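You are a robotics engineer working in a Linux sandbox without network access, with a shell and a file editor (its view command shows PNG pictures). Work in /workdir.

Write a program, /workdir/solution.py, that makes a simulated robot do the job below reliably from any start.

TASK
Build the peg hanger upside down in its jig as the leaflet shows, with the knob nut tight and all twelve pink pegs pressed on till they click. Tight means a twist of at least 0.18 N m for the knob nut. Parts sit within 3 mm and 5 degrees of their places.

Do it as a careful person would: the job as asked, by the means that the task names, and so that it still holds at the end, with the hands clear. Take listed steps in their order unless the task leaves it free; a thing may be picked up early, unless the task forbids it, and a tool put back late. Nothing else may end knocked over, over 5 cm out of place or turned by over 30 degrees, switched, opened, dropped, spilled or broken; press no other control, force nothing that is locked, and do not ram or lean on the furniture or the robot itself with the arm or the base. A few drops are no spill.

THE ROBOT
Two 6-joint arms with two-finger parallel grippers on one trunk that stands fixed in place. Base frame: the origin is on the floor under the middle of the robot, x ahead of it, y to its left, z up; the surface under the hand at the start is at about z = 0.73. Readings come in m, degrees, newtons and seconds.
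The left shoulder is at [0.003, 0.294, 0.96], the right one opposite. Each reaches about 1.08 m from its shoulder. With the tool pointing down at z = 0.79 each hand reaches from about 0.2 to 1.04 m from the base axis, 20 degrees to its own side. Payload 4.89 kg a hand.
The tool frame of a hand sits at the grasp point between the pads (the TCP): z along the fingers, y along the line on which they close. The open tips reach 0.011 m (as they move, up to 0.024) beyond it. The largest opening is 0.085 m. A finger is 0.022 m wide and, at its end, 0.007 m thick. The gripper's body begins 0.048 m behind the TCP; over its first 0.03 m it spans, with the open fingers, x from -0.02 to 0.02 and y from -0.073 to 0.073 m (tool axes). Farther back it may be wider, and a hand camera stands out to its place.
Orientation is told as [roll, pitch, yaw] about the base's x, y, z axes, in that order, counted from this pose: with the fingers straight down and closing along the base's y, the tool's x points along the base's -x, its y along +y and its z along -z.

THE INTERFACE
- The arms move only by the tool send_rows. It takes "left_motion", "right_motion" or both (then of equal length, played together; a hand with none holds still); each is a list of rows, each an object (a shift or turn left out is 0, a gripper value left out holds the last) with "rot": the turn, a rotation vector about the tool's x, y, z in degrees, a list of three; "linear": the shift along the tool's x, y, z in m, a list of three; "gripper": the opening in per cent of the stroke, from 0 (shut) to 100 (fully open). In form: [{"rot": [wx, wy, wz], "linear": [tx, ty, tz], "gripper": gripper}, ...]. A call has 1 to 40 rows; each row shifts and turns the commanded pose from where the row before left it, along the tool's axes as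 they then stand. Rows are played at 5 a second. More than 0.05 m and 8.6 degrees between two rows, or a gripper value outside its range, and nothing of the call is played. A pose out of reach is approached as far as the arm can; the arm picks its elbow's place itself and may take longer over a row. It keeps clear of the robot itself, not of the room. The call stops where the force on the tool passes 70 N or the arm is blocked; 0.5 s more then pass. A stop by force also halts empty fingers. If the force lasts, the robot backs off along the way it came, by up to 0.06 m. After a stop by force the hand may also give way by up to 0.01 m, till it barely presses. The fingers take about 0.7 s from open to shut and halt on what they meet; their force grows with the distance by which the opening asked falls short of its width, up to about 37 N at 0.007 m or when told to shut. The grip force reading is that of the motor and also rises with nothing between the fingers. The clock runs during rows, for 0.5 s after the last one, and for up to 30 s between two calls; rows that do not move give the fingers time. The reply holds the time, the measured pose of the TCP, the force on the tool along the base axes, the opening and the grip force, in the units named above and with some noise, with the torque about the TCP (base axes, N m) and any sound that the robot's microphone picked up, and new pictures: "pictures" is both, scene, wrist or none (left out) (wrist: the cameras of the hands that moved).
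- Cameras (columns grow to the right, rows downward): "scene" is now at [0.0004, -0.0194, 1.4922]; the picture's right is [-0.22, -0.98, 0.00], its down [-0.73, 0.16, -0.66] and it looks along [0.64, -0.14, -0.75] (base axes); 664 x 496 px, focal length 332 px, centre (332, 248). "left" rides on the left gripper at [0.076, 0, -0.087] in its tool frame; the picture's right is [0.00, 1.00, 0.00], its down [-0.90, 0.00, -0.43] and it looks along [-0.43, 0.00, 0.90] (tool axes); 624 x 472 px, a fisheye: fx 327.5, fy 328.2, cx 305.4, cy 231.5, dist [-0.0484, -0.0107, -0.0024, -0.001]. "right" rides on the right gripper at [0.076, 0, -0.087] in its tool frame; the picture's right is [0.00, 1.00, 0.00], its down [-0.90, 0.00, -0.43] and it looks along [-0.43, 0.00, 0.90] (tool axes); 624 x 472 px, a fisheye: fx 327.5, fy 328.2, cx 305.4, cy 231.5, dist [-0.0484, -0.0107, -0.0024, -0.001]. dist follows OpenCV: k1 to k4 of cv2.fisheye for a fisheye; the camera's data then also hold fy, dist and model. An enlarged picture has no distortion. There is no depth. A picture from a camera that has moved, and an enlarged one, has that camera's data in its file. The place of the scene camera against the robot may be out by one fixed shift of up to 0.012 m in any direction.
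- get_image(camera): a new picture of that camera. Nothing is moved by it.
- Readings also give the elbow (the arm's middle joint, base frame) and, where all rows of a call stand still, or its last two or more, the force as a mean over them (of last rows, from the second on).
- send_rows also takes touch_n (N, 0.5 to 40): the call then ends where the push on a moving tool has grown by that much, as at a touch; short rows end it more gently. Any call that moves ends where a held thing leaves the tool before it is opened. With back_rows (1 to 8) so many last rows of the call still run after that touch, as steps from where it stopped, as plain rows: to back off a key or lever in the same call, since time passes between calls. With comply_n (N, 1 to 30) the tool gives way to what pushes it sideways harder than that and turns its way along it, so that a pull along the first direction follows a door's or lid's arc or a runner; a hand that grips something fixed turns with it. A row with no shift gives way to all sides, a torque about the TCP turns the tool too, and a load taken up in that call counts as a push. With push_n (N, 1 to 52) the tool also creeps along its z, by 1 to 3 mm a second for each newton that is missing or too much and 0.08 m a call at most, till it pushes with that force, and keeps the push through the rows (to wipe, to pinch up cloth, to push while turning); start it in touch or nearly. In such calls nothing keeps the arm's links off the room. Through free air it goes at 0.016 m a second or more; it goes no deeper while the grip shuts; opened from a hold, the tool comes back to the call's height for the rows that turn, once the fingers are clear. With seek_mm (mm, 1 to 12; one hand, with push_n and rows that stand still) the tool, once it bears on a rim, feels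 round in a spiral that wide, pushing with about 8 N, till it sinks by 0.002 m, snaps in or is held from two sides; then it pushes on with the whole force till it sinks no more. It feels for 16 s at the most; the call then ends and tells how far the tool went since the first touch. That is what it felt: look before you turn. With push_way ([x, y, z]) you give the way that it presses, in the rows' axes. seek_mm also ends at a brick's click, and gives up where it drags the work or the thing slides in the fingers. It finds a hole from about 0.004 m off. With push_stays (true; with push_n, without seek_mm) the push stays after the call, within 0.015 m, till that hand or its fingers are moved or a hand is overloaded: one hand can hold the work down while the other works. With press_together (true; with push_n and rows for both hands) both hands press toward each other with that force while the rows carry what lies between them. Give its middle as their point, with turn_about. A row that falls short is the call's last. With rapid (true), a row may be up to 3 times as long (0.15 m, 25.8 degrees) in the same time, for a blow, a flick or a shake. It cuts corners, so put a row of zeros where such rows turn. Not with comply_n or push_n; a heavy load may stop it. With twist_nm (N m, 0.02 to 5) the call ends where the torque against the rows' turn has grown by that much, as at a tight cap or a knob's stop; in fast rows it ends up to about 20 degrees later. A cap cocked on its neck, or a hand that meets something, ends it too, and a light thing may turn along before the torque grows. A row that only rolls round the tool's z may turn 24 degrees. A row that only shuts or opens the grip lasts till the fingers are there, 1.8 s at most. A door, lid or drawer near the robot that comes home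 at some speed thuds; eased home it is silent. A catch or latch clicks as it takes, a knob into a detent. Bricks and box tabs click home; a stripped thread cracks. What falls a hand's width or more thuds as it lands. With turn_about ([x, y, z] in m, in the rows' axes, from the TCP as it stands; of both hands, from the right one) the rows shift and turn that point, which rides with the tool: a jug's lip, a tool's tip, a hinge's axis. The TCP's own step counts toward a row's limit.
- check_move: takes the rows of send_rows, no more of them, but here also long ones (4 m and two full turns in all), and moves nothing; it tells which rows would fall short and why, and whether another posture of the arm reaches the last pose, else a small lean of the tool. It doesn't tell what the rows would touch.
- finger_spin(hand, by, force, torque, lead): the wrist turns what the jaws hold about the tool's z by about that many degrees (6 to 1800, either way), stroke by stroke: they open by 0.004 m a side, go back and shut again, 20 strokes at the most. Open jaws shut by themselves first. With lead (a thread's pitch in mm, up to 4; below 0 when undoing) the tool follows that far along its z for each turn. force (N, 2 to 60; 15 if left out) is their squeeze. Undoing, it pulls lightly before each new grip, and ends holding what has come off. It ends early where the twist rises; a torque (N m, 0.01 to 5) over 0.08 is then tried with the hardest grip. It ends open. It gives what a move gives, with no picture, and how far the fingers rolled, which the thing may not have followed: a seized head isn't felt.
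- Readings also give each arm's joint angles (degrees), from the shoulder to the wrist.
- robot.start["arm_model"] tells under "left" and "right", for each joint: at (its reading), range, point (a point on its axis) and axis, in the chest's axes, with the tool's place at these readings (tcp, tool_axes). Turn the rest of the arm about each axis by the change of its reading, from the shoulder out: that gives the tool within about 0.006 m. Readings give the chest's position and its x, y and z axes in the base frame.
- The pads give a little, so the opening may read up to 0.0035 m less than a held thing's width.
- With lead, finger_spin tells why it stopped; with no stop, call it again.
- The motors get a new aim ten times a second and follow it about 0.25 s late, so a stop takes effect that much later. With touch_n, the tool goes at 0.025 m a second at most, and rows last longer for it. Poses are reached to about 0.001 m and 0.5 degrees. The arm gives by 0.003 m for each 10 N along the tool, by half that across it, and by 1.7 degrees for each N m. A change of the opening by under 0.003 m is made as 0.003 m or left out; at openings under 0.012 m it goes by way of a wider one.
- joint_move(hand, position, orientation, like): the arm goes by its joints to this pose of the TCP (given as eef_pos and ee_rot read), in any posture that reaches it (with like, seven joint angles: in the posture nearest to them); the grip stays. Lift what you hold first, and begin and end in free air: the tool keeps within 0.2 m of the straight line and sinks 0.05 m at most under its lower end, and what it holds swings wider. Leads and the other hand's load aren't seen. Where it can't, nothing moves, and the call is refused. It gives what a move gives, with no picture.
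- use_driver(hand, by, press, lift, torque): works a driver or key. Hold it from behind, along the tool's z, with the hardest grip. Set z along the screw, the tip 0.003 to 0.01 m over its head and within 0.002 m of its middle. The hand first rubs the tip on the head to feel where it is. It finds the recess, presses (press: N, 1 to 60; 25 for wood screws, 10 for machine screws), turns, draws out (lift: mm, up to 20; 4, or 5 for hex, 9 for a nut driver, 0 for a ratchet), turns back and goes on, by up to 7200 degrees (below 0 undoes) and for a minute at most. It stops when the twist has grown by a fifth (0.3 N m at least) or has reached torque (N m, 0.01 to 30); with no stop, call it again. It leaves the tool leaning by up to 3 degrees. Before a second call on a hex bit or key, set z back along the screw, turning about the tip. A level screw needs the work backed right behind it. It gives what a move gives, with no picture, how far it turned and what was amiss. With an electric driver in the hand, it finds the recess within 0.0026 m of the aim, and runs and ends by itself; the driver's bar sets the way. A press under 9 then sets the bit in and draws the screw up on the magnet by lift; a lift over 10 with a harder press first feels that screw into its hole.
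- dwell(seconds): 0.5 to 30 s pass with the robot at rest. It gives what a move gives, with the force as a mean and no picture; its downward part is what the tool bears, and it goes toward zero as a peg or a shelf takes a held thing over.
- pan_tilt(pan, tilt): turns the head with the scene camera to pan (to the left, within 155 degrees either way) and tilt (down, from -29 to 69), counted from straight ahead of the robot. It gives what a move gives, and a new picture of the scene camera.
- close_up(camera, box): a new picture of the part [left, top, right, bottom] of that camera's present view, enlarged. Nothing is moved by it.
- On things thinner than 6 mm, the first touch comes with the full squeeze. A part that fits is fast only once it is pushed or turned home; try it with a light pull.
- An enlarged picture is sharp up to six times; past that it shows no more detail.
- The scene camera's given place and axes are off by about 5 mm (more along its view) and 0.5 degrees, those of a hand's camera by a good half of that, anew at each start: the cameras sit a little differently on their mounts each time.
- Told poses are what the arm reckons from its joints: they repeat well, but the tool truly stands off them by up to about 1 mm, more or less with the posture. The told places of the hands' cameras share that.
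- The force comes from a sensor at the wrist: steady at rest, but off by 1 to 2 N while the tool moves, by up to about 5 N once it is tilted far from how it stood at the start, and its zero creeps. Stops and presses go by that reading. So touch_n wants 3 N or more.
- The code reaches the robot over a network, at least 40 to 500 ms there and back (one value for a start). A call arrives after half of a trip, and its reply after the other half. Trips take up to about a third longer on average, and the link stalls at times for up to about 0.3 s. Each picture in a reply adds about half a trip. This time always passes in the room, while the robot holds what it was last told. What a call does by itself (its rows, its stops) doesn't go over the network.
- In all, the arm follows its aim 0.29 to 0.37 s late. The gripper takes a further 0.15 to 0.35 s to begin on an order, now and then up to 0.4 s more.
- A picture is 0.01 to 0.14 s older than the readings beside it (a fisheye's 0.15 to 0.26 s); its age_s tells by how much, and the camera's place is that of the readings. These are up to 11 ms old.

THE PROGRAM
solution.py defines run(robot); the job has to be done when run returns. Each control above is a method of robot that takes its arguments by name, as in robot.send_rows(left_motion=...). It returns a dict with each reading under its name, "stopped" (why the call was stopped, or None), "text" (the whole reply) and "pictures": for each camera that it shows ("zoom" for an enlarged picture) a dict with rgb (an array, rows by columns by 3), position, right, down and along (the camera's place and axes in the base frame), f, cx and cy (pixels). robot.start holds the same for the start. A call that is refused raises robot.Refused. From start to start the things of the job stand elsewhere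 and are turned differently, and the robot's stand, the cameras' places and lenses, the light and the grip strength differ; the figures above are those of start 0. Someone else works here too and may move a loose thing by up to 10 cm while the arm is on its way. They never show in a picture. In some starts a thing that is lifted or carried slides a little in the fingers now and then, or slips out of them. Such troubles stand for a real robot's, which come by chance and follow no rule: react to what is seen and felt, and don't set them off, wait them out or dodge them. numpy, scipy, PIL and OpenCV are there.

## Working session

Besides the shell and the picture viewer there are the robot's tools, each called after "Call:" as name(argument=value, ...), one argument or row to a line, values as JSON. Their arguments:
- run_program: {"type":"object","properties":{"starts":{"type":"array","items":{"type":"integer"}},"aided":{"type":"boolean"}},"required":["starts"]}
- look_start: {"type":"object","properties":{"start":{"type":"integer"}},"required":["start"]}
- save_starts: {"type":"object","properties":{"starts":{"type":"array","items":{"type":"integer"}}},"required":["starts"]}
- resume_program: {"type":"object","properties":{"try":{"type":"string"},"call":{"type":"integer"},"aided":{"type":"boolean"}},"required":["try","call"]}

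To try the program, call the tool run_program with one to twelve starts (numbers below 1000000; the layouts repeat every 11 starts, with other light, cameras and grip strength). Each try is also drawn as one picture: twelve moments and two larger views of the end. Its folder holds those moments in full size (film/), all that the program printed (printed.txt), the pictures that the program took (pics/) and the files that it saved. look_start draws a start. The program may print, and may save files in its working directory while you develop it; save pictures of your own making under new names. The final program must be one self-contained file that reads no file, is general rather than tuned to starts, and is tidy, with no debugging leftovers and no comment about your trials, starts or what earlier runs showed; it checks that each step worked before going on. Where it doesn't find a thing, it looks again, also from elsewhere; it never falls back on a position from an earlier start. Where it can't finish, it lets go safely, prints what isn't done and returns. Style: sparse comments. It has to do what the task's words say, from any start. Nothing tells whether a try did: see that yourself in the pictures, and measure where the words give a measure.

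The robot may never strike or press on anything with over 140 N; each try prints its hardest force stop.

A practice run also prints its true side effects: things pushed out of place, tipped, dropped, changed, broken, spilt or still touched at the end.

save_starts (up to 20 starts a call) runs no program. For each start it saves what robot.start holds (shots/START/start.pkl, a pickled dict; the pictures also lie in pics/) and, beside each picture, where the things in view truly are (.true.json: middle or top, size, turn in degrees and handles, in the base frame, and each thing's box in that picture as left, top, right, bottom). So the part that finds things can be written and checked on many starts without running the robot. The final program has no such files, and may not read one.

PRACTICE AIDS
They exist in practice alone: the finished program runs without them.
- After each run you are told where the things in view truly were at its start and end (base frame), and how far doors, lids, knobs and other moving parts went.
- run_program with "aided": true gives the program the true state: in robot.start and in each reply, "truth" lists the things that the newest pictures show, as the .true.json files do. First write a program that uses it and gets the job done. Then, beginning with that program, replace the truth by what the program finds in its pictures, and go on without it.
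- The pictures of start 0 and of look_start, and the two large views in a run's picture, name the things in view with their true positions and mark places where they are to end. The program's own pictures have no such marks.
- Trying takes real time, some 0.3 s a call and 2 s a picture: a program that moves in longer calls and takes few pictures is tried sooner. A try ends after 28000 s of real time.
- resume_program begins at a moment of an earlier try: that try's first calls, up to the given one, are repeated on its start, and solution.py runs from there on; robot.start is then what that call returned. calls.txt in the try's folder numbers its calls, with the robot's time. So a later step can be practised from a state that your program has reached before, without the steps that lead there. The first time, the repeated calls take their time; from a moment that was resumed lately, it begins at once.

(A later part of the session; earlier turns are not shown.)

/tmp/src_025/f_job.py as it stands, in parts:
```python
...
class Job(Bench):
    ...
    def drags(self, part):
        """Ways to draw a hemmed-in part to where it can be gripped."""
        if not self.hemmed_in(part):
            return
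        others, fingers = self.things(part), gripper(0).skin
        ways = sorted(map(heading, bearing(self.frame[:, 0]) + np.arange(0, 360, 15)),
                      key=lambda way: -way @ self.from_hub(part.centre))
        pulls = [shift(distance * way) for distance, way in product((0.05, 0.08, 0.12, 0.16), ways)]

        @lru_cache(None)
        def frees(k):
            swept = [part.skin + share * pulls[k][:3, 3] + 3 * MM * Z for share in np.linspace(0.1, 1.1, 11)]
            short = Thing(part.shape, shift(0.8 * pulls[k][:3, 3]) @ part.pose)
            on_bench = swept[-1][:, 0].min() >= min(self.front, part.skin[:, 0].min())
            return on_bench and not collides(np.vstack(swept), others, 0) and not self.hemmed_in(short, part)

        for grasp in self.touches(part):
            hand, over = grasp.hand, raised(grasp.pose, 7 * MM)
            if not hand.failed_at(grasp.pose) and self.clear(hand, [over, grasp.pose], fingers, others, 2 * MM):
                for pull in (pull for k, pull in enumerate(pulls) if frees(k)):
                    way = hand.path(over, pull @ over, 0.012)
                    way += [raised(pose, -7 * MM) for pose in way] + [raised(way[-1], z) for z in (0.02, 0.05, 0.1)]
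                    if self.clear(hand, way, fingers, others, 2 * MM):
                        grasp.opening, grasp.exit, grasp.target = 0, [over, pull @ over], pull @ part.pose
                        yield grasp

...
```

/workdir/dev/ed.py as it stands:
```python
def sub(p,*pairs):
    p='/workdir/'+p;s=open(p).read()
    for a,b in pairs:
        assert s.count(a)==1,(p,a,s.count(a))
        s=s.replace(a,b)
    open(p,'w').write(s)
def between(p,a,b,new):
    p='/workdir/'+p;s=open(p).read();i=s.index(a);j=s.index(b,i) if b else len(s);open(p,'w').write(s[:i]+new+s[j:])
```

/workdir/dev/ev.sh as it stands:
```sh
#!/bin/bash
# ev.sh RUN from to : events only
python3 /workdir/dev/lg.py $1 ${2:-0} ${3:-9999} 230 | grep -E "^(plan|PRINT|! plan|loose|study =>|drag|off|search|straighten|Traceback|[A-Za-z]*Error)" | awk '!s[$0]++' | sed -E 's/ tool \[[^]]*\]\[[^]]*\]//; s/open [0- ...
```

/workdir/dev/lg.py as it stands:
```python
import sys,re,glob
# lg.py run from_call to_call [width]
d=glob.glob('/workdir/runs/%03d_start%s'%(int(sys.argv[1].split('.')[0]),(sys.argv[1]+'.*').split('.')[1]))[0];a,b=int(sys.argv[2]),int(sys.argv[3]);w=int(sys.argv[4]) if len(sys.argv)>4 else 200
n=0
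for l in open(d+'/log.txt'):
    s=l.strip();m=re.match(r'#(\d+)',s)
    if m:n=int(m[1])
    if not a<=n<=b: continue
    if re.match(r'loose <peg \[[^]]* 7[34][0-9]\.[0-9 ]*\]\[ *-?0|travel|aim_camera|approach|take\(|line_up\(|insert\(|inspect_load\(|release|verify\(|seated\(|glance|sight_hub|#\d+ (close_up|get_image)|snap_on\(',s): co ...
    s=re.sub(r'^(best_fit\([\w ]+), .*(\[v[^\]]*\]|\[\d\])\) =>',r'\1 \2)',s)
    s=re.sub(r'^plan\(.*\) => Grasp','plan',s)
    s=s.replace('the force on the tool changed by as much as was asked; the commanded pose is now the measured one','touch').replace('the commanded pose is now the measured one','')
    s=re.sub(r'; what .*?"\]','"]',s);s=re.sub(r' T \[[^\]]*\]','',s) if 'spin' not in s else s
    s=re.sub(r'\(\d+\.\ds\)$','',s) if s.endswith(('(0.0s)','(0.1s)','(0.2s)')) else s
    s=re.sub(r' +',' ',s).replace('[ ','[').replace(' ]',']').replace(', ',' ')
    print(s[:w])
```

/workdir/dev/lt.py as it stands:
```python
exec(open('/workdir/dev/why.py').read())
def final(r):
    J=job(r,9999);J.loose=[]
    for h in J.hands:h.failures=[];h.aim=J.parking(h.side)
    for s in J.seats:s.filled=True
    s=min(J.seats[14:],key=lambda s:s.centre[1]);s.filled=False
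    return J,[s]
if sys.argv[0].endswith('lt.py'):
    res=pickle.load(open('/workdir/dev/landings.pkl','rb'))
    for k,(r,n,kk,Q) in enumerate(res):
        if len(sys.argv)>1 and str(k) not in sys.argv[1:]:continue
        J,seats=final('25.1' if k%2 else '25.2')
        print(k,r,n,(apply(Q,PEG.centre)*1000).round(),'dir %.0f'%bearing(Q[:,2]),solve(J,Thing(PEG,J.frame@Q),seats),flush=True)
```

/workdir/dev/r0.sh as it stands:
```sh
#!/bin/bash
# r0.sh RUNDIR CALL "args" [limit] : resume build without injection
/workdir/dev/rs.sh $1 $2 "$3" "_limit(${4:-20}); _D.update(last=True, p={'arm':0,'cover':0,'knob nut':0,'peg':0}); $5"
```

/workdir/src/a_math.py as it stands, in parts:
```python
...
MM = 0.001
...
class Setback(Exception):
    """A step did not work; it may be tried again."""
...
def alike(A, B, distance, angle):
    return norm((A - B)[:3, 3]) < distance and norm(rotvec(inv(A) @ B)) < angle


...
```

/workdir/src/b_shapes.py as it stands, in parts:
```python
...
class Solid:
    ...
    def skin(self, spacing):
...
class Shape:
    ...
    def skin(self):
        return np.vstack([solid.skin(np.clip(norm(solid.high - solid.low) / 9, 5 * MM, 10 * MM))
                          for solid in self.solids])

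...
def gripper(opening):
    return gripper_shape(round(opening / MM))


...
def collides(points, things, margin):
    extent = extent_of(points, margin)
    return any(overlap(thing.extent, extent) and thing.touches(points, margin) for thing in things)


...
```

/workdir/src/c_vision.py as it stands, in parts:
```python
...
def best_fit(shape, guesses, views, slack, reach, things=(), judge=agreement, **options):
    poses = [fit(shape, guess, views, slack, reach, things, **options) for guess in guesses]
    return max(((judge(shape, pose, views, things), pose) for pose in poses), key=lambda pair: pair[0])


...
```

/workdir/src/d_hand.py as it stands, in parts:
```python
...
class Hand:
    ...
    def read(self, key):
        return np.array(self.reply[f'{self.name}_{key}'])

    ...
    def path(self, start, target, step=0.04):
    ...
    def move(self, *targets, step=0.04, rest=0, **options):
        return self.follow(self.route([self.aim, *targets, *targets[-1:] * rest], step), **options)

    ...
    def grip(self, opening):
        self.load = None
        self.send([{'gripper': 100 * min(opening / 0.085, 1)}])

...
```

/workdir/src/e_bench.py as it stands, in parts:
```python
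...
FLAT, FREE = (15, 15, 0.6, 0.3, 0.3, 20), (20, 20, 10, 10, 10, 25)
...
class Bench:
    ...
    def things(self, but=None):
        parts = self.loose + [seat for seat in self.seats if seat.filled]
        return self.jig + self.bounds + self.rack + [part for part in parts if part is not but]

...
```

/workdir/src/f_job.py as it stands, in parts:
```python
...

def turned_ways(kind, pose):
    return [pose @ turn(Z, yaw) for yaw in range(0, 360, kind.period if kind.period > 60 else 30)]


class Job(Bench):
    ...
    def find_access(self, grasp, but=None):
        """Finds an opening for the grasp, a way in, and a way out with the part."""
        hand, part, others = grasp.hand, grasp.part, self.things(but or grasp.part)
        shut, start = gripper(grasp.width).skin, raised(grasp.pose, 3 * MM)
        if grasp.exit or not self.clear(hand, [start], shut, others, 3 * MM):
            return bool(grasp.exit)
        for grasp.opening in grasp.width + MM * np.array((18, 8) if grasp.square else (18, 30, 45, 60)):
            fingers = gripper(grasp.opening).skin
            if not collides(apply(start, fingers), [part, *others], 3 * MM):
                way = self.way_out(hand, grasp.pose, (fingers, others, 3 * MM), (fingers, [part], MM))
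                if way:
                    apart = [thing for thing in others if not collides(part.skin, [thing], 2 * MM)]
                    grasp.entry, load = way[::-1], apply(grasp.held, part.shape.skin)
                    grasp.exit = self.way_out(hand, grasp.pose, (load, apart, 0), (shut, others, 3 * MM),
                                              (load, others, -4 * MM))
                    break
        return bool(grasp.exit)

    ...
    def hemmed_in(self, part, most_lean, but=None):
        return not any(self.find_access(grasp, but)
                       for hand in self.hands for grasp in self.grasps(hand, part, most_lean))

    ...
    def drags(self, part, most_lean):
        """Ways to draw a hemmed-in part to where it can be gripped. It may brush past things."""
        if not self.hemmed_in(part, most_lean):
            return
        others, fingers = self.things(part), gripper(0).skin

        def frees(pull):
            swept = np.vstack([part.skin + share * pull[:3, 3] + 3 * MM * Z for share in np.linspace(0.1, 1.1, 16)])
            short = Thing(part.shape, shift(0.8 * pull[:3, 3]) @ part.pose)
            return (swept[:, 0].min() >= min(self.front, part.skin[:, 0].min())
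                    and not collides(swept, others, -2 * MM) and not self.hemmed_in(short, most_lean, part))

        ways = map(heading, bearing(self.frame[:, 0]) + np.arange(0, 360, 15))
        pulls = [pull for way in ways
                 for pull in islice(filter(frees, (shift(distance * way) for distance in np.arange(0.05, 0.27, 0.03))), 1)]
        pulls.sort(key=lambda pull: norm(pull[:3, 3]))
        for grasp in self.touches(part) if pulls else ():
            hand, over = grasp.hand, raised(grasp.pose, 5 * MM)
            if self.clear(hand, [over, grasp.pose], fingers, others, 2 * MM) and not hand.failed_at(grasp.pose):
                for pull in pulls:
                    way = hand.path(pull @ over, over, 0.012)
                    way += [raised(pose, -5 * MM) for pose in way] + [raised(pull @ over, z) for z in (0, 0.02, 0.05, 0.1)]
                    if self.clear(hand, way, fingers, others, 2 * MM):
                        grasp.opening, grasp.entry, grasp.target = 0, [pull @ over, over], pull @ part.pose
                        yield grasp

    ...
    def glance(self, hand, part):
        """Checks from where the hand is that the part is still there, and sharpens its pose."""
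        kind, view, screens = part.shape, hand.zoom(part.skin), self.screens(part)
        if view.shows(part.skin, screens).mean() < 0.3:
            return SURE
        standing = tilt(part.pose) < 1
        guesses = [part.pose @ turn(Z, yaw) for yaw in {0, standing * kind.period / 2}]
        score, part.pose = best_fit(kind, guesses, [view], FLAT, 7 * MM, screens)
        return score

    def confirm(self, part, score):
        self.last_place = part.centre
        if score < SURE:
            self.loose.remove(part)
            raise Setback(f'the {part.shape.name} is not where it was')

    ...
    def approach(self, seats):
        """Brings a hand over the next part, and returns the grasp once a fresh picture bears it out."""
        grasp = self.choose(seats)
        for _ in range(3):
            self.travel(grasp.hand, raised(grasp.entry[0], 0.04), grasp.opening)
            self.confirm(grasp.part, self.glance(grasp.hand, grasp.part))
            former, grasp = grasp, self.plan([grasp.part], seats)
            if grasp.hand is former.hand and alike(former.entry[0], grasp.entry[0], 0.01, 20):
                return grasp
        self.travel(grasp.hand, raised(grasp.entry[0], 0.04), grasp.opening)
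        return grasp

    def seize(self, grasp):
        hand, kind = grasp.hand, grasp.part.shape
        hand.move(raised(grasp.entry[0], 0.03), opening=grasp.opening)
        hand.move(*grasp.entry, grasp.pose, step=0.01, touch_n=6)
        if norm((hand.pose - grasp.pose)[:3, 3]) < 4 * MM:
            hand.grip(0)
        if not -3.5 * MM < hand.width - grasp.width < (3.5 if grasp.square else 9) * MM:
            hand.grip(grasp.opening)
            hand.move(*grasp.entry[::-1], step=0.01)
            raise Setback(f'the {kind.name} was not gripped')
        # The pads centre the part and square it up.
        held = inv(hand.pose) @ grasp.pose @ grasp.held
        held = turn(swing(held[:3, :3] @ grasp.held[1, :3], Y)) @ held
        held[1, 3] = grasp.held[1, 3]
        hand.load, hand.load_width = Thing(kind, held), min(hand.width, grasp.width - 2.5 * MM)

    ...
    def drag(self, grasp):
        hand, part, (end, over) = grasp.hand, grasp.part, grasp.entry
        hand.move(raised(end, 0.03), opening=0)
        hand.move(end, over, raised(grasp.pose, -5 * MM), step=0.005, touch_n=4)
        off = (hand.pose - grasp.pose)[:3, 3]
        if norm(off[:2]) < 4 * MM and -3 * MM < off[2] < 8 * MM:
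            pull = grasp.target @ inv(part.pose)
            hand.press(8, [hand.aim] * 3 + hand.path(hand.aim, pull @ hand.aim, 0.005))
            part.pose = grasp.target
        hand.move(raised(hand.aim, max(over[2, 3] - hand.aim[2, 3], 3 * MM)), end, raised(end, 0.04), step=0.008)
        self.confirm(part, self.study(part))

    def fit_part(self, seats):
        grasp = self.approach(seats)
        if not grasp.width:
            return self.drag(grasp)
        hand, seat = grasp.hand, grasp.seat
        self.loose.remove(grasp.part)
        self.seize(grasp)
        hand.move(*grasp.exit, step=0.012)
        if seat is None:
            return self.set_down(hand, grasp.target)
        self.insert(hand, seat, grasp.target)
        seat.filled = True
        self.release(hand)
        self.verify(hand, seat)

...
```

```bash
cd /workdir; dev/ev.sh 28.6 | grep -v "^off\|^study" | cut -c1-150 | head -50; python3 dev/lg.py 28.6 0 9999 250 | grep -A4 "^seize(" | grep "^#" | grep -v touch_n | awk 'NR%3!=1' | cut -c1-130
```

```text
plan(right <peg [592.7 -311.6 738.2][162.3 88.6 173.2]> lean 20 aside [0. 0. 22.] -> spot [385.7 -371.3 737.8][-120. 90. 0.]) (0.8s)
plan(right <peg [592.4 -311.3 737.9][173.6 88.6 -175.6]> lean 20 aside [0. 0. 22.] -> spot [385.7 -371.3 737.8][-120. 90. 0.]) (0.6s)
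! plan Setback('no way was found to take the peg')
plan(right <peg [385.4 -371.3 738.][-145.7 88.3 -25.7]> lean 46 aside [0. 0. 22.] -> spot [370.2 -344.5 729.8][0. 0. -60.]) (0.3s)
plan(right <peg [386. -371.8 738.1][-144.8 88.5 -24.8]> lean 46 aside [0. 0. 22.] -> spot [370.2 -344.5 729.8][0. 0. -60.]) (0.3s)
PRINT Trying again: the peg slipped out of the fingers.
loose <peg [543. -319.4 738.][172.8 88.9 -128.7]>
loose <peg [561.7 -260.9 737.6][142.9 88.8 22.6]>
loose <peg [367.4 -428.3 738.2][107.8 85.3 -87.9]>
plan(right <peg [367.5 -428. 738.][-176.9 88.8 -12.5]> lean 10 aside [0. 0. 22.] -> spot [385.7 -371.3 737.8][-120. 90. 0.]) (1.2s)
plan(right <peg [367.1 -427.7 737.9][-176.7 88.9 -12.2]> lean 10 aside [0. 0. 22.] -> spot [385.7 -371.3 737.8][-120. 90. 0.]) (0.9s)
plan(right <peg [386.1 -371.9 738.5][-146.2 88.5 -26.4]> lean 46 aside [0. 0. 22.] -> spot [370.2 -344.5 729.8][0. 0. -60.]) (0.3s)
plan(right <peg [386.4 -372. 738.1][-144.5 88.7 -24.7]> lean 46 aside [0. 0. 22.] -> spot [370.2 -344.5 729.8][0. 0. -60.]) (0.3s)
plan(right <peg [370.2 -344.5 729.8][0. 0. -60.]> lean 0 aside [0. 0. 22.] -> seat [521.2 -2.9 821.8][0. 0. 89.9]) (0.3s)
plan(right <peg [370. -343.4 729.9][0. 0. -59.9]> lean 0 aside [0. 0. 22.] -> seat [521.2 -2.9 821.8][0. 0. -90.1]) 
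plan(right <peg [543. -319.7 738.2][164.5 88.6 -136.9]> lean 27 aside [110. -0.1 5.] -> spot [653. -319.7 738.2][164.5 88.6 -136.9]) (4.0s)
plan(right <peg [543.1 -319.2 738.1][164.2 88.7 -137.3]> lean 27 aside [110. -0.1 5.] -> spot [653.1 -319.3 738.1][164.2 88.7 -137.3]) (2.1s)
drag(Grasp(right <peg [543.1 -319.2 738.1][164.2 88.7 -137.3]> lean 27 aside [110. -0.1 5.] -> spot [653.1 -319.3 738.1][164.2 88.7 -137.3]))
PRINT Trying again: the peg is not where it was.
loose <peg [561.9 -261.1 737.8][142.4 88.6 22.1]>
plan(right <peg [561.8 -261. 737.8][166.1 88.8 45.8]> lean 30 aside [47.5 -31.7 15.6] -> spot [385.7 -371.3 737.8][-120. 90. 0.]) (2.1s)
plan(right <peg [562.3 -260.2 737.5][173.7 88.9 53.6]> lean 30 aside [-100.9 -18.1 15.6] -> spot [385.7 -371.3 737.8][-120. 90. 0.]) (2.2s)
plan(right <peg [385.7 -370. 738.1][-143.2 88.7 -23.2]> lean 46 aside [0. 0. 22.] -> spot [370.2 -344.5 729.8][0. 0. -60.]) (0.3s)
plan(right <peg [385.9 -370.3 738.1][-143.1 88.8 -23.2]> lean 46 aside [0. 0. 22.] -> spot [370.2 -344.5 729.8][0. 0. -60.]) (0.3s)
plan(right <peg [370.2 -344.5 729.8][0. 0. -60.]> lean 0 aside [0. 0. 22.] -> seat [639.9 -209.4 821.8][0. 0. 150.2]) 
plan(right <peg [370.3 -344.7 729.9][-0. 0. -59.6]> lean 0 aside [0. 0. 22.] -> seat [639.9 -209.4 821.8][0. 0. -29.8]) 
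search(peg)
loose <peg [624.8 -446. 747.8][90.5 -26.2 8.1]>
search => [<peg [624.8 -446. 747.8][90.5 -26.2 8.1]>] (16.1s)
plan(right <peg [624.5 -445.3 748.9][90.7 -26.7 8.4]> lean 28 aside [0. 0. 22.] -> spot [385.7 -371.3 736.8][90. 0. -150.]) (1.6s)
plan(right <peg [624.5 -445.6 748.3][90.8 -26.8 8.4]> lean 15 aside [40. 69.3 5.] -> spot [664.6 -376.4 748.3][90.8 -26.8 8.4]) (6.0s)
plan(right <peg [624.4 -445.3 748.2][90.7 -26.8 8.4]> lean 15 aside [40. 69.3 5.] -> spot [664.4 -376.1 748.2][90.7 -26.8 8.4]) (5.9s)
drag(Grasp(right <peg [624.4 -445.3 748.2][90.7 -26.8 8.4]> lean 15 aside [40. 69.3 5.] -> spot [664.4 -376.1 748.2][90.7 -26.8 8.4]))
loose <peg [626.5 -444.2 747.4][90.4 8.2 1.9]>
plan(right <peg [626.7 -444.1 746.6][91. 0.1 1.2]> lean 10 aside [0. 0. 22.] -> spot [385.7 -371.3 736.8][90. 0. -150.]) (0.4s)
plan(right <peg [626.7 -444.3 746.5][91.2 0.1 1.2]> lean 10 aside [0. 0. 22.] -> spot [385.7 -371.3 736.8][90. 0. -150.]) (1.1s)
plan(right <peg [385.7 -371.4 737.1][91.4 -0.2 -150.]> lean 46 aside [0. 0. 22.] -> spot [370.2 -344.5 729.8][0. 0. 30.]) (0.3s)
plan(right <peg [386.3 -372.2 737.][91.4 -0.1 -150.]> lean 46 aside [0. 0. 22.] -> spot [370.2 -344.5 729.8][0. 0. 30.]) (0.3s)
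plan(right <peg [370.2 -344.5 729.8][0. 0. 30.]> lean 0 aside [0. 0. 22.] -> seat [401. -208.6 821.8][0. 0. 29.7]) 
plan(right <peg [369.5 -343.7 729.7][-0.1 0.1 29.6]> lean 0 aside [0. 0. 22.] -> seat [401. -208.6 821.8][0. 0. 29.7]) 
PRINT end cpu 258
#873 r 1 t 2462.6 [0.6229 -0.3055 0.7543] [-1.3 19.9 -79.5] F [-0.33 0.68 0.4] w 0.0621 34.2
#874 r 3 t 2464.1 [0.6228 -0.3055 0.7765] [-1.3 19.9 -79.5] F [-0.8 0.6 0.5] w 0.0621 34.7
#903 r 1 t 2533.1 [0.3651 -0.337 0.7566] [1.3 -45.9 -61.0] F [-4.03 1.44 1.64] w 0.0121 35.0
#904 r 3 t 2534.6 [0.3655 -0.3365 0.778] [1.3 -45.9 -61.0] F [-3.6 2.0 1.0] w 0.0121 34.1
#936 r 1 t 2606.7 [0.3333 -0.4188 0.7588] [0.0 9.9 -15.6] F [-0.42 0.53 0.78] w 0.0121 34.5
#937 r 3 t 2608.2 [0.3329 -0.4184 0.7813] [0.0 9.9 -15.6] F [-0.6 0.1 0.5] w 0.0121 19.0
#966 r 1 t 2675.8 [0.3661 -0.3369 0.7574] [1.2 -46.0 -61.0] F [-4.17 0.33 1.76] w 0.0121 35.4
#967 r 3 t 2677.3 [0.3661 -0.337 0.7784] [1.2 -46.0 -61.0] F [-4.0 0.3 1.2] w 0.0121 34.8
#990 r 1 t 2738.7 [0.3701 -0.3435 0.7733] [0.0 0.1 -60.1] F [-0.84 0.41 1.06] w 0.0121 35.1
#991 r 3 t 2740.2 [0.3702 -0.3435 0.795] [0.0 0.1 -60.1] F [-2.0 -0.6 0.6] w 0.0121 34.6
#1048 r 1 t 2945.5 [0.536 -0.3076 0.7581] [0.1 -30.0 74.6] F [-0.46 -0.13 1.64] w 0.0121 35.1
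#1049 r 11 t 2948.6 [0.4357 -0.3258 0.7749] [-0.2 -7.5 74.7] F [0.9 -0.3 3.6] w 0.0121 35.0
#1065 r 1 t 2985.8 [0.3653 -0.3355 0.7572] [0.7 -45.9 -60.3] F [-4.67 0.64 3.31] w 0.0121 34.9
#1066 r 3 t 2987.3 [0.3654 -0.3352 0.7791] [0.7 -45.9 -60.3] F [-3.8 0.1 2.2] w 0.0121 34.3
#1076 r 1 t 3014.2 [0.3694 -0.345 0.7724] [0.0 -0.1 -59.6] F [-1.16 -0.78 2.52] w 0.0121 35.2
#1077 r 3 t 3015.7 [0.3693 -0.3447 0.794] [0.0 -0.1 -59.6] F [-1.7 0.0 1.5] w 0.0121 34.6
#1161 r 1 t 3252.6 [0.6264 -0.4511 0.7677] [-0.1 -10.1 -89.0] F [-2.23 -0.47 2.54] w 0.016 34.6
#1162 r 3 t 3254.1 [0.6267 -0.4512 0.7897] [-0.1 -10.1 -89.0] F [-2.3 0.0 1.0] w 0.016 34.5
#1178 r 1 t 3292.6 [0.3721 -0.3476 0.756] [-0.2 -46.1 -60.0] F [-4.48 0.33 3.34] w 0.016 34.8
#1179 r 3 t 3294.1 [0.3722 -0.3476 0.7778] [-0.3 -46.1 -60.0] F [-3.9 1.0 1.6] w 0.016 34.6
#1189 r 1 t 3319.1 [0.3689 -0.3439 0.7723] [-0.3 0.1 29.4] F [-1.3 0.31 2.04] w 0.0121 34.8
#1190 r 3 t 3320.6 [0.3689 -0.3438 0.7943] [-0.3 0.1 29.4] F [-1.8 -0.2 1.1] w 0.0121 34.9
```

```bash
cd /workdir; grep -n "STOP" runs/028_start6/log.txt | grep -v "as much as was asked\|left the tool" | cut -c1-520; python3 dev/lg.py 28.6 1013 1019 250 | grep "^#\|^drag" | cut -c1-230; python3 dev/lg.py 28.6 1132 1138 250 | grep "^#\|^drag" | cut -c1-230
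```

```text
536:      #1017 r 26 {'push_n': 8, 'push_way': [0.46, 0.0, 0.89]} t 2811.4 [0.5769, -0.3047, 0.7719] [-0.1, -27.2, 105.3] F [-0.1, 0.0, 0.1] T [-0.02, 0.0, -0.03] w 0.0 28.1 STOP ['heard: thud, thud', 'stopped in row 10 (right hand): the force on the tool passed its limit at 99 N (the readings are from after the stop); the commanded pose is now the measured one'] {'heard': 'thud, thud'}
#1013 r 12 t 2797.9 [0.6645 -0.3058 0.8162] [-0.1 -27.1 105.3] F [0.32 0.1 0.38] w 0.0 27.7
drag(Grasp(right <peg [543.1 -319.2 738.1][164.2 88.7 -137.3]> tool [554.4 -305.6 771.1][0. -27. 105.] lean 27 open 0 aside [110. -0.1 5.] -> spot [653.1 -319.3 738.1][164.2 88.7 -137.3]))
#1015 r 1 t 2801.6 [0.6645 -0.3057 0.806] [0.0 -27.1 105.3] F [0.1 0.5 1.3] w 0.0 28.2
#1016 r 32 {'touch_n': 4} t 2808.8 [0.5549 -0.3052 0.772] [-0.1 -27.1 105.3] F [-0.3 -0.1 1.7] w 0.0 28.1 STOP ["stopped in row 32 (right hand): the force on the tool changed by as much as was asked; the commanded pose now lies on
#1017 r 26 {'push_n': 8 'push_way': [0.46 0.0 0.89]} t 2811.4 [0.5769 -0.3047 0.7719] [-0.1 -27.2 105.3] F [-0.1 0.0 0.1] w 0.0 28.1 STOP ['heard: thud thud' 'stopped in row 10 (right hand): the force on the tool passed its limit 
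#1018 r 18 t 2816.0 [0.6651 -0.3061 0.8168] [-0.1 -27.1 105.3] F [0.3 0.4 0.5] w 0.0 27.8
#1019 r 11 t 2819.1 [0.6492 -0.2921 0.8551] [-3.8 -9.2 74.8] F [-1.33 0.16 1.09] w 0.0 28.3
#1132 r 28 t 3153.1 [0.6682 -0.409 0.8279] [0.0 15.1 60.0] F [-1.2 0.07 1.48] w 0.0 26.9
drag(Grasp(right <peg [624.4 -445.3 748.2][90.7 -26.8 8.4]> tool [628.1 -477.6 782.4][-0. 15. 60.] lean 15 open 0 aside [40. 69.3 5.] -> spot [664.4 -376.1 748.2][90.7 -26.8 8.4]))
#1134 r 1 t 3160.6 [0.6682 -0.4091 0.818] [0.0 15.1 59.9] F [-1.4 -0.1 2.1] w 0.0 26.9
#1135 r 26 {'touch_n': 4} t 3166.7 [0.629 -0.4777 0.7831] [0.0 15.1 59.9] F [-1.1 0.1 2.4] w 0.0 27.1 STOP ["stopped in row 26 (right hand): the force on the tool changed by as much as was asked; the commanded pose now lies on the
#1136 r 19 {'push_n': 8 'push_way': [-0.26 0.0 0.97]} t 3171.4 [0.6686 -0.4086 0.7649] [0.0 15.1 59.9] F [-2.0 0.3 2.1] w 0.0 26.7
#1137 r 10 t 3174.3 [0.6676 -0.4086 0.8277] [-0.1 15.1 59.9] F [-1.2 0.4 1.6] w 0.0 27.6
#1138 r 8 t 3176.8 [0.6501 -0.4011 0.8657] [-4.2 -9.8 59.7] F [-1.11 0.31 2.04] w 0.0 26.7
```

```bash
cd /workdir; python3 dev/lg.py 28.6 900 906 250 | grep "^#\|^seize\|^set" | cut -c1-230; grep -c slipped runs/025*/printed.txt; python3 dev/lg.py 28.6 874 880 250 | grep "^#\|^seize\|^set" | cut -c1-130
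```

```text
seize(Grasp(right <peg [386. -371.8 738.1][-144.8 88.5 -24.8]> tool [365.5 -336.7 756.7][1.3 -46. -60.8] lean 46 open 0.030000000000000002 aside [0. 0. 22.] -> spot [370.2 -344.5 729.8][0. 0. -60.]))
#901 r 1 t 2528.2 [0.3652 -0.3365 0.8086] [1.3 -45.9 -61.0] F [-3.8 1.4 0.9] w 0.0299 0.1
#902 r 8 {'touch_n': 6} t 2531.4 [0.3651 -0.337 0.7566] [1.3 -45.9 -61.0] F [-4.0 1.5 1.5] w 0.0299 0.0
#903 r 1 t 2533.1 [0.3651 -0.337 0.7566] [1.3 -45.9 -61.0] F [-4.03 1.44 1.64] w 0.0121 35.0
#904 r 3 t 2534.6 [0.3655 -0.3365 0.778] [1.3 -45.9 -61.0] F [-3.6 2.0 1.0] w 0.0121 34.1
set_down(right [370.2 -344.5 729.8][0. 0. -60.])
#905 r 26 t 2537.3 [0.3642 -0.3337 0.7876] [-43.4 -16.4 14.2] F [-3.8 1.3 1.8] w 0.0 27.7 STOP ['stopped in row 10 (right hand): the held thing left the tool; ']
#906 r 1 t 2539.0 [0.3642 -0.3337 0.7876] [-43.5 -16.4 14.3] F [-3.88 1.26 1.76] w 0.01 0.1
runs/025_start1/printed.txt:0
runs/025_start2/printed.txt:1
runs/025_start3/printed.txt:0
runs/025_start4/printed.txt:0
runs/025_start5/printed.txt:0
runs/025_start6/printed.txt:0
runs/025_start7/printed.txt:0
#874 r 3 t 2464.1 [0.6228 -0.3055 0.7765] [-1.3 19.9 -79.5] F [-0.8 0.6 0.5] w 0.0621 34.7
set_down(right [385.7 -371.3 737.8][-120. 90. 0.])
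#875 r 27 t 2470.4 [0.3705 -0.3449 0.7721] [0.2 19.6 30.1] F [-0.46 1.14 -0.41] w 0.0621 34.6
#877 r 12 {'touch_n': 4} t 2473.6 [0.3695 -0.3448 0.7548] [0.1 18.8 30.1] F [-1.1 1.3 0.6] w 0.0621 34.8 STOP ["stopped in row 9 (
#878 r 1 t 2475.0 [0.3695 -0.3448 0.7548] [0.2 18.8 30.1] F [-1.13 1.06 0.2] w 0.0721 0.0
#879 r 5 t 2476.9 [0.3691 -0.3449 0.8052] [0.2 18.8 30.1] F [-1.67 0.8 0.58] w 0.0721 0.1
#880 r 14 t 2480.8 [0.5433 -0.3459 0.8637] [2.9 -25.5 59.7] F [-0.69 0.93 1.06] w 0.0721 0.1
```

```bash
cd /workdir; cat > /tmp/e.py <<'E'
exec(open('/workdir/dev/ed.py').read())
sub('src/f_job.py',('''                    apart = [thing for thing in others if not collides(part.skin, [thing], 2 * MM)]
''',''),
('''(load, apart, 0), (shut, others, 3 * MM),
                                              (load, others, -4 * MM))''','''(load, apart_from(part, others), 0),
                                              (shut, others, 3 * MM), (load, others, -4 * MM))'''),
('''def turned_ways(''','''def apart_from(part, things):
    return [thing for thing in things if not collides(part.skin, [thing], 2 * MM)]


def turned_ways('''),
('''        """Ways to draw a hemmed-in part to where it can be gripped. It may brush past things."""
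        if not self.hemmed_in(part, most_lean):
            return
        others, fingers = self.things(part), gripper(0).skin
''','''        """Ways to draw a hemmed-in part to where it can be gripped."""
        if not self.hemmed_in(part, most_lean):
            return
        others, fingers = self.things(part), gripper(0).skin
        apart = apart_from(part, others)
'''),
('part.skin + share * pull[:3, 3] + 3 * MM * Z for share in np.linspace(0.1, 1.1, 16)','part.skin + share * pull[:3, 3] + 2 * MM * Z for share in np.arange(0, 1.1, 0.04)'),
('''            return (swept[:, 0].min() >= min(self.front, part.skin[:, 0].min())
                    and not collides(swept, others, -2 * MM)''','''            return (swept[:, 0].min() >= min(self.front, part.skin[:, 0].min()) and not collides(swept, apart, 2 * MM)
                    and not collides(swept, others, -1.5 * MM)'''),
('hand.path(hand.aim, pull @ hand.aim, 0.005))','hand.path(hand.aim, pull @ hand.aim, 0.004), touch_n=14)'),
('''        score, part.pose = best_fit(kind, guesses, [view], FLAT, 7 * MM, screens)
        return score
''','''        score, pose = best_fit(kind, guesses, [view], FLAT, 7 * MM, screens)
        if standing or not alike(pose, part.pose, 1.5 * MM, 3):
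            part.pose = pose
        return score
'''),
('''            self.confirm(grasp.part, self.glance(grasp.hand, grasp.part))
''','''            pose = grasp.part.pose
            self.confirm(grasp.part, self.glance(grasp.hand, grasp.part))
            if grasp.part.pose is pose:
                return grasp
'''),
('''        hand.move(*grasp.exit, step=0.012)
''','''        if not hand.move(*grasp.exit, step=0.005, touch_n=18):
            hand.move(grasp.exit[0], grasp.pose, step=0.005, touch_n=18)
            self.back_out(grasp, 'is caught')
'''),
('''            hand.grip(grasp.opening)
            hand.move(*grasp.entry[::-1], step=0.01)
            raise Setback(f'the {kind.name} was not gripped')
''','''            self.back_out(grasp, 'was not gripped')
'''),
('''    def seize(self, grasp):
''','''    def back_out(self, grasp, trouble):
        grasp.hand.grip(grasp.opening)
        grasp.hand.move(*grasp.entry[::-1], step=0.01)
        raise Setback(f'the {grasp.part.shape.name} {trouble}')

    def seize(self, grasp):
'''))
E
python3 /tmp/e.py; python3 dev/lt.py 9; dev/r0.sh 025_start3 164 "False, 1" 6
```

```text
9 025.2 316 [  83. -121.    8.] dir -105 r30/26t90*60 l46/44t0 l0/0seat 4s
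```

Call:
resume_program(
  try="025_start3",
  call=164,
  aided=true,
)

```text
start 3: the program ran to its end; ended at 460 s after 41 calls; force stops 0; side effects: none; picture: runs/029_start3/film.png
truly, at the start (base frame, m): hanger arm middle [0.393, 0.046, 0.739], turned -6.0 degrees; hanger arm middle [0.406, 0.111, 0.739], turned 17.0 degrees; hanger arm middle [0.392, 0.2, 0.739], turned -3.0 degrees; hanger arm middle [0.668, 0.061, 0.739], turned 9.0 degrees; hanger arm middle [0.642, 0.15, 0.739], turned 3.0 degrees; hanger arm middle [0.568, 0.223, 0.739], turned 24.0 degrees; hub cover middle [0.402, -0.303, 0.738], turned -82.0 degrees; knob nut middle [0.34, -0.497, 0.738], turned -56.0 degrees; hanger peg middle [0.5, -0.343, 0.771], turned -90.0 degrees; hanger peg middle [0.5, -0.389, 0.771], turned -90.0 degrees; hanger peg middle [0.5, -0.435, 0.771], turned -90.0 degrees; hanger peg middle [0.5, -0.481, 0.771], turned -90.0 degrees; hanger peg middle [0.57, -0.343, 0.771], turned -90.0 degrees; hanger peg middle [0.57, -0.389, 0.771], turned -90.0 degrees; hanger peg middle [0.57, -0.435, 0.771], turned -90.0 degrees; hanger peg middle [0.57, -0.481, 0.771], turned -90.0 degrees
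truly, at the end (base frame, m): hanger arm middle [0.594, -0.183, 0.819], turned -30.0 degrees; hanger arm middle [0.594, -0.098, 0.819], turned 30.0 degrees; hanger arm middle [0.52, -0.056, 0.819], turned 90.0 degrees; hanger arm middle [0.521, -0.225, 0.819], turned -90.0 degrees; hanger arm middle [0.447, -0.183, 0.819], turned -150.0 degrees; hanger arm middle [0.447, -0.098, 0.819], turned 150.0 degrees; hub cover middle [0.52, -0.141, 0.83], turned 131.0 degrees; knob nut middle [0.34, -0.497, 0.738], turned -56.0 degrees; hanger peg middle [0.5, -0.343, 0.771], turned -90.0 degrees; hanger peg middle [0.5, -0.389, 0.771], turned -90.0 degrees; hanger peg middle [0.5, -0.435, 0.771], turned -90.0 degrees; hanger peg middle [0.5, -0.481, 0.771], turned -90.0 degrees; hanger peg middle [0.57, -0.343, 0.771], turned -90.0 degrees; hanger peg middle [0.57, -0.389, 0.771], turned -90.0 degrees; hanger peg middle [0.57, -0.435, 0.771], turned -90.0 degrees; hanger peg middle [0.57, -0.481, 0.771], turned -90.0 degrees
[205 460s] end, cpu 9
```

```bash
cd /workdir; python3 dev/lg.py 29.3 170 192 200 | grep "^#\|^seize\|^set\|PRINT\|^load\|^study =\|^loose" | cut -c1-190
```

```text
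study => 0.9591 (1.0s)
#171 r 17 t 383.1 [0.3243 -0.3118 0.828] [-53.9 0.1 30.0] F [1.28 0.2 0.55] w 0.0167 0.0
seize(Grasp(right <cover [364.2 -380.6 746.9][179.7 -0.1 163.7]> tool [336.7 -332.9 758.2][-54. -0. 30.] lean 54 open 0.017 aside [0. 0. 70.] -> spot [411. 110.9 764.3][21.3 -32.2 -36.2]))
#173 r 1 t 384.3 [0.3244 -0.3118 0.818] [-53.9 0.2 30.0] F [1.1 0.0 0.5] w 0.0167 0.0
#174 r 10 {'touch_n': 6} t 388.4 [0.3369 -0.3333 0.7582] [-53.9 0.2 30.0] F [1.1 -0.1 0.6] w 0.0167 0.0
#175 r 1 t 389.7 [0.3368 -0.3334 0.7594] [-54.3 0.1 29.9] F [0.89 -0.03 1.85] w 0.0081 30.8
#176 r 15 {'touch_n': 18} t 393.4 [0.3373 -0.3337 0.8276] [-53.9 0.2 30.0] F [0.8 -0.2 -0.5] w 0.0041 26.8
set_down(right [411. 110.9 764.3][21.3 -32.2 -36.2])
#177 r 27 t 399.6 [0.4541 0.124 0.8182] [52.4 8.5 101.2] F [-1.62 -0.93 -0.26] w 0.0041 27.6
load <cover [-0.7 -2.2 58.8][-89.3 45.4 -0.4]> moved [-0.5 0.1 -0.7][1.2 0.2 -0.7] TRUE err [1.4 0.3 3.6] tilt 41/38.7
#179 r 14 {'touch_n': 4} t 405.0 [0.4548 0.1247 0.7801] [53.7 9.6 101.4] F [-0.4 -1.2 3.6] w 0.0049 28.7
#180 r 1 t 406.5 [0.4537 0.1247 0.78] [53.2 9.8 100.9] F [-1.52 -1.16 1.21] w 0.0081 0.5
#181 r 12 t 409.7 [0.4859 0.1357 0.7864] [53.2 9.8 100.9] F [-1.8 -1.2 0.4] w 0.0081 0.1
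#182 r 5 t 411.4 [0.486 0.1358 0.8361] [53.2 9.8 100.9] F [-1.7 -1.1 0.74] w 0.0081 0.1
#183 r 24 t 417.2 [0.4226 -0.4004 1.1288] [0.1 0.4 0.4] F [-0.4 -0.41 -0.2] w 0.0081 0.1
#184 l 17 t 421.3 [0.5158 0.1486 0.8516] [-15.2 23.5 -5.3] F [0.79 0.2 -0.46] w 0.0259 0.1
#186 l 8 t 423.9 [0.4391 0.1716 0.8781] [-16.5 -2.6 -5.0] F [-0.41 -0.92 0.75] w 0.0259 0.0
#188 l 7 t 426.2 [0.3942 0.0911 0.885] [3.8 -9.7 -4.8] F [0.03 -0.09 0.61] w 0.0259 0.0
study => 0.9169 (1.3s)
#190 l 10 t 430.6 [0.4001 0.1116 0.8215] [-0.2 0.2 -29.8] F [0.34 -0.34 -0.09] w 0.0489 0.0
seize(Grasp(left <cover [400.1 112.2 730.1][0.3 -0.4 -89.7]> tool [400.1 112.3 758.9][-0.2 0. -29.7] lean 0 open 0.049 aside [0. 0. 22.] -> seat [520.1 -139.9 822.][0. 0. -90.]))
#192 l 1 t 431.9 [0.3999 0.1118 0.8109] [-0.2 0.2 -29.8] F [0.0 -0.1 1.0] w 0.0489 0.1
```

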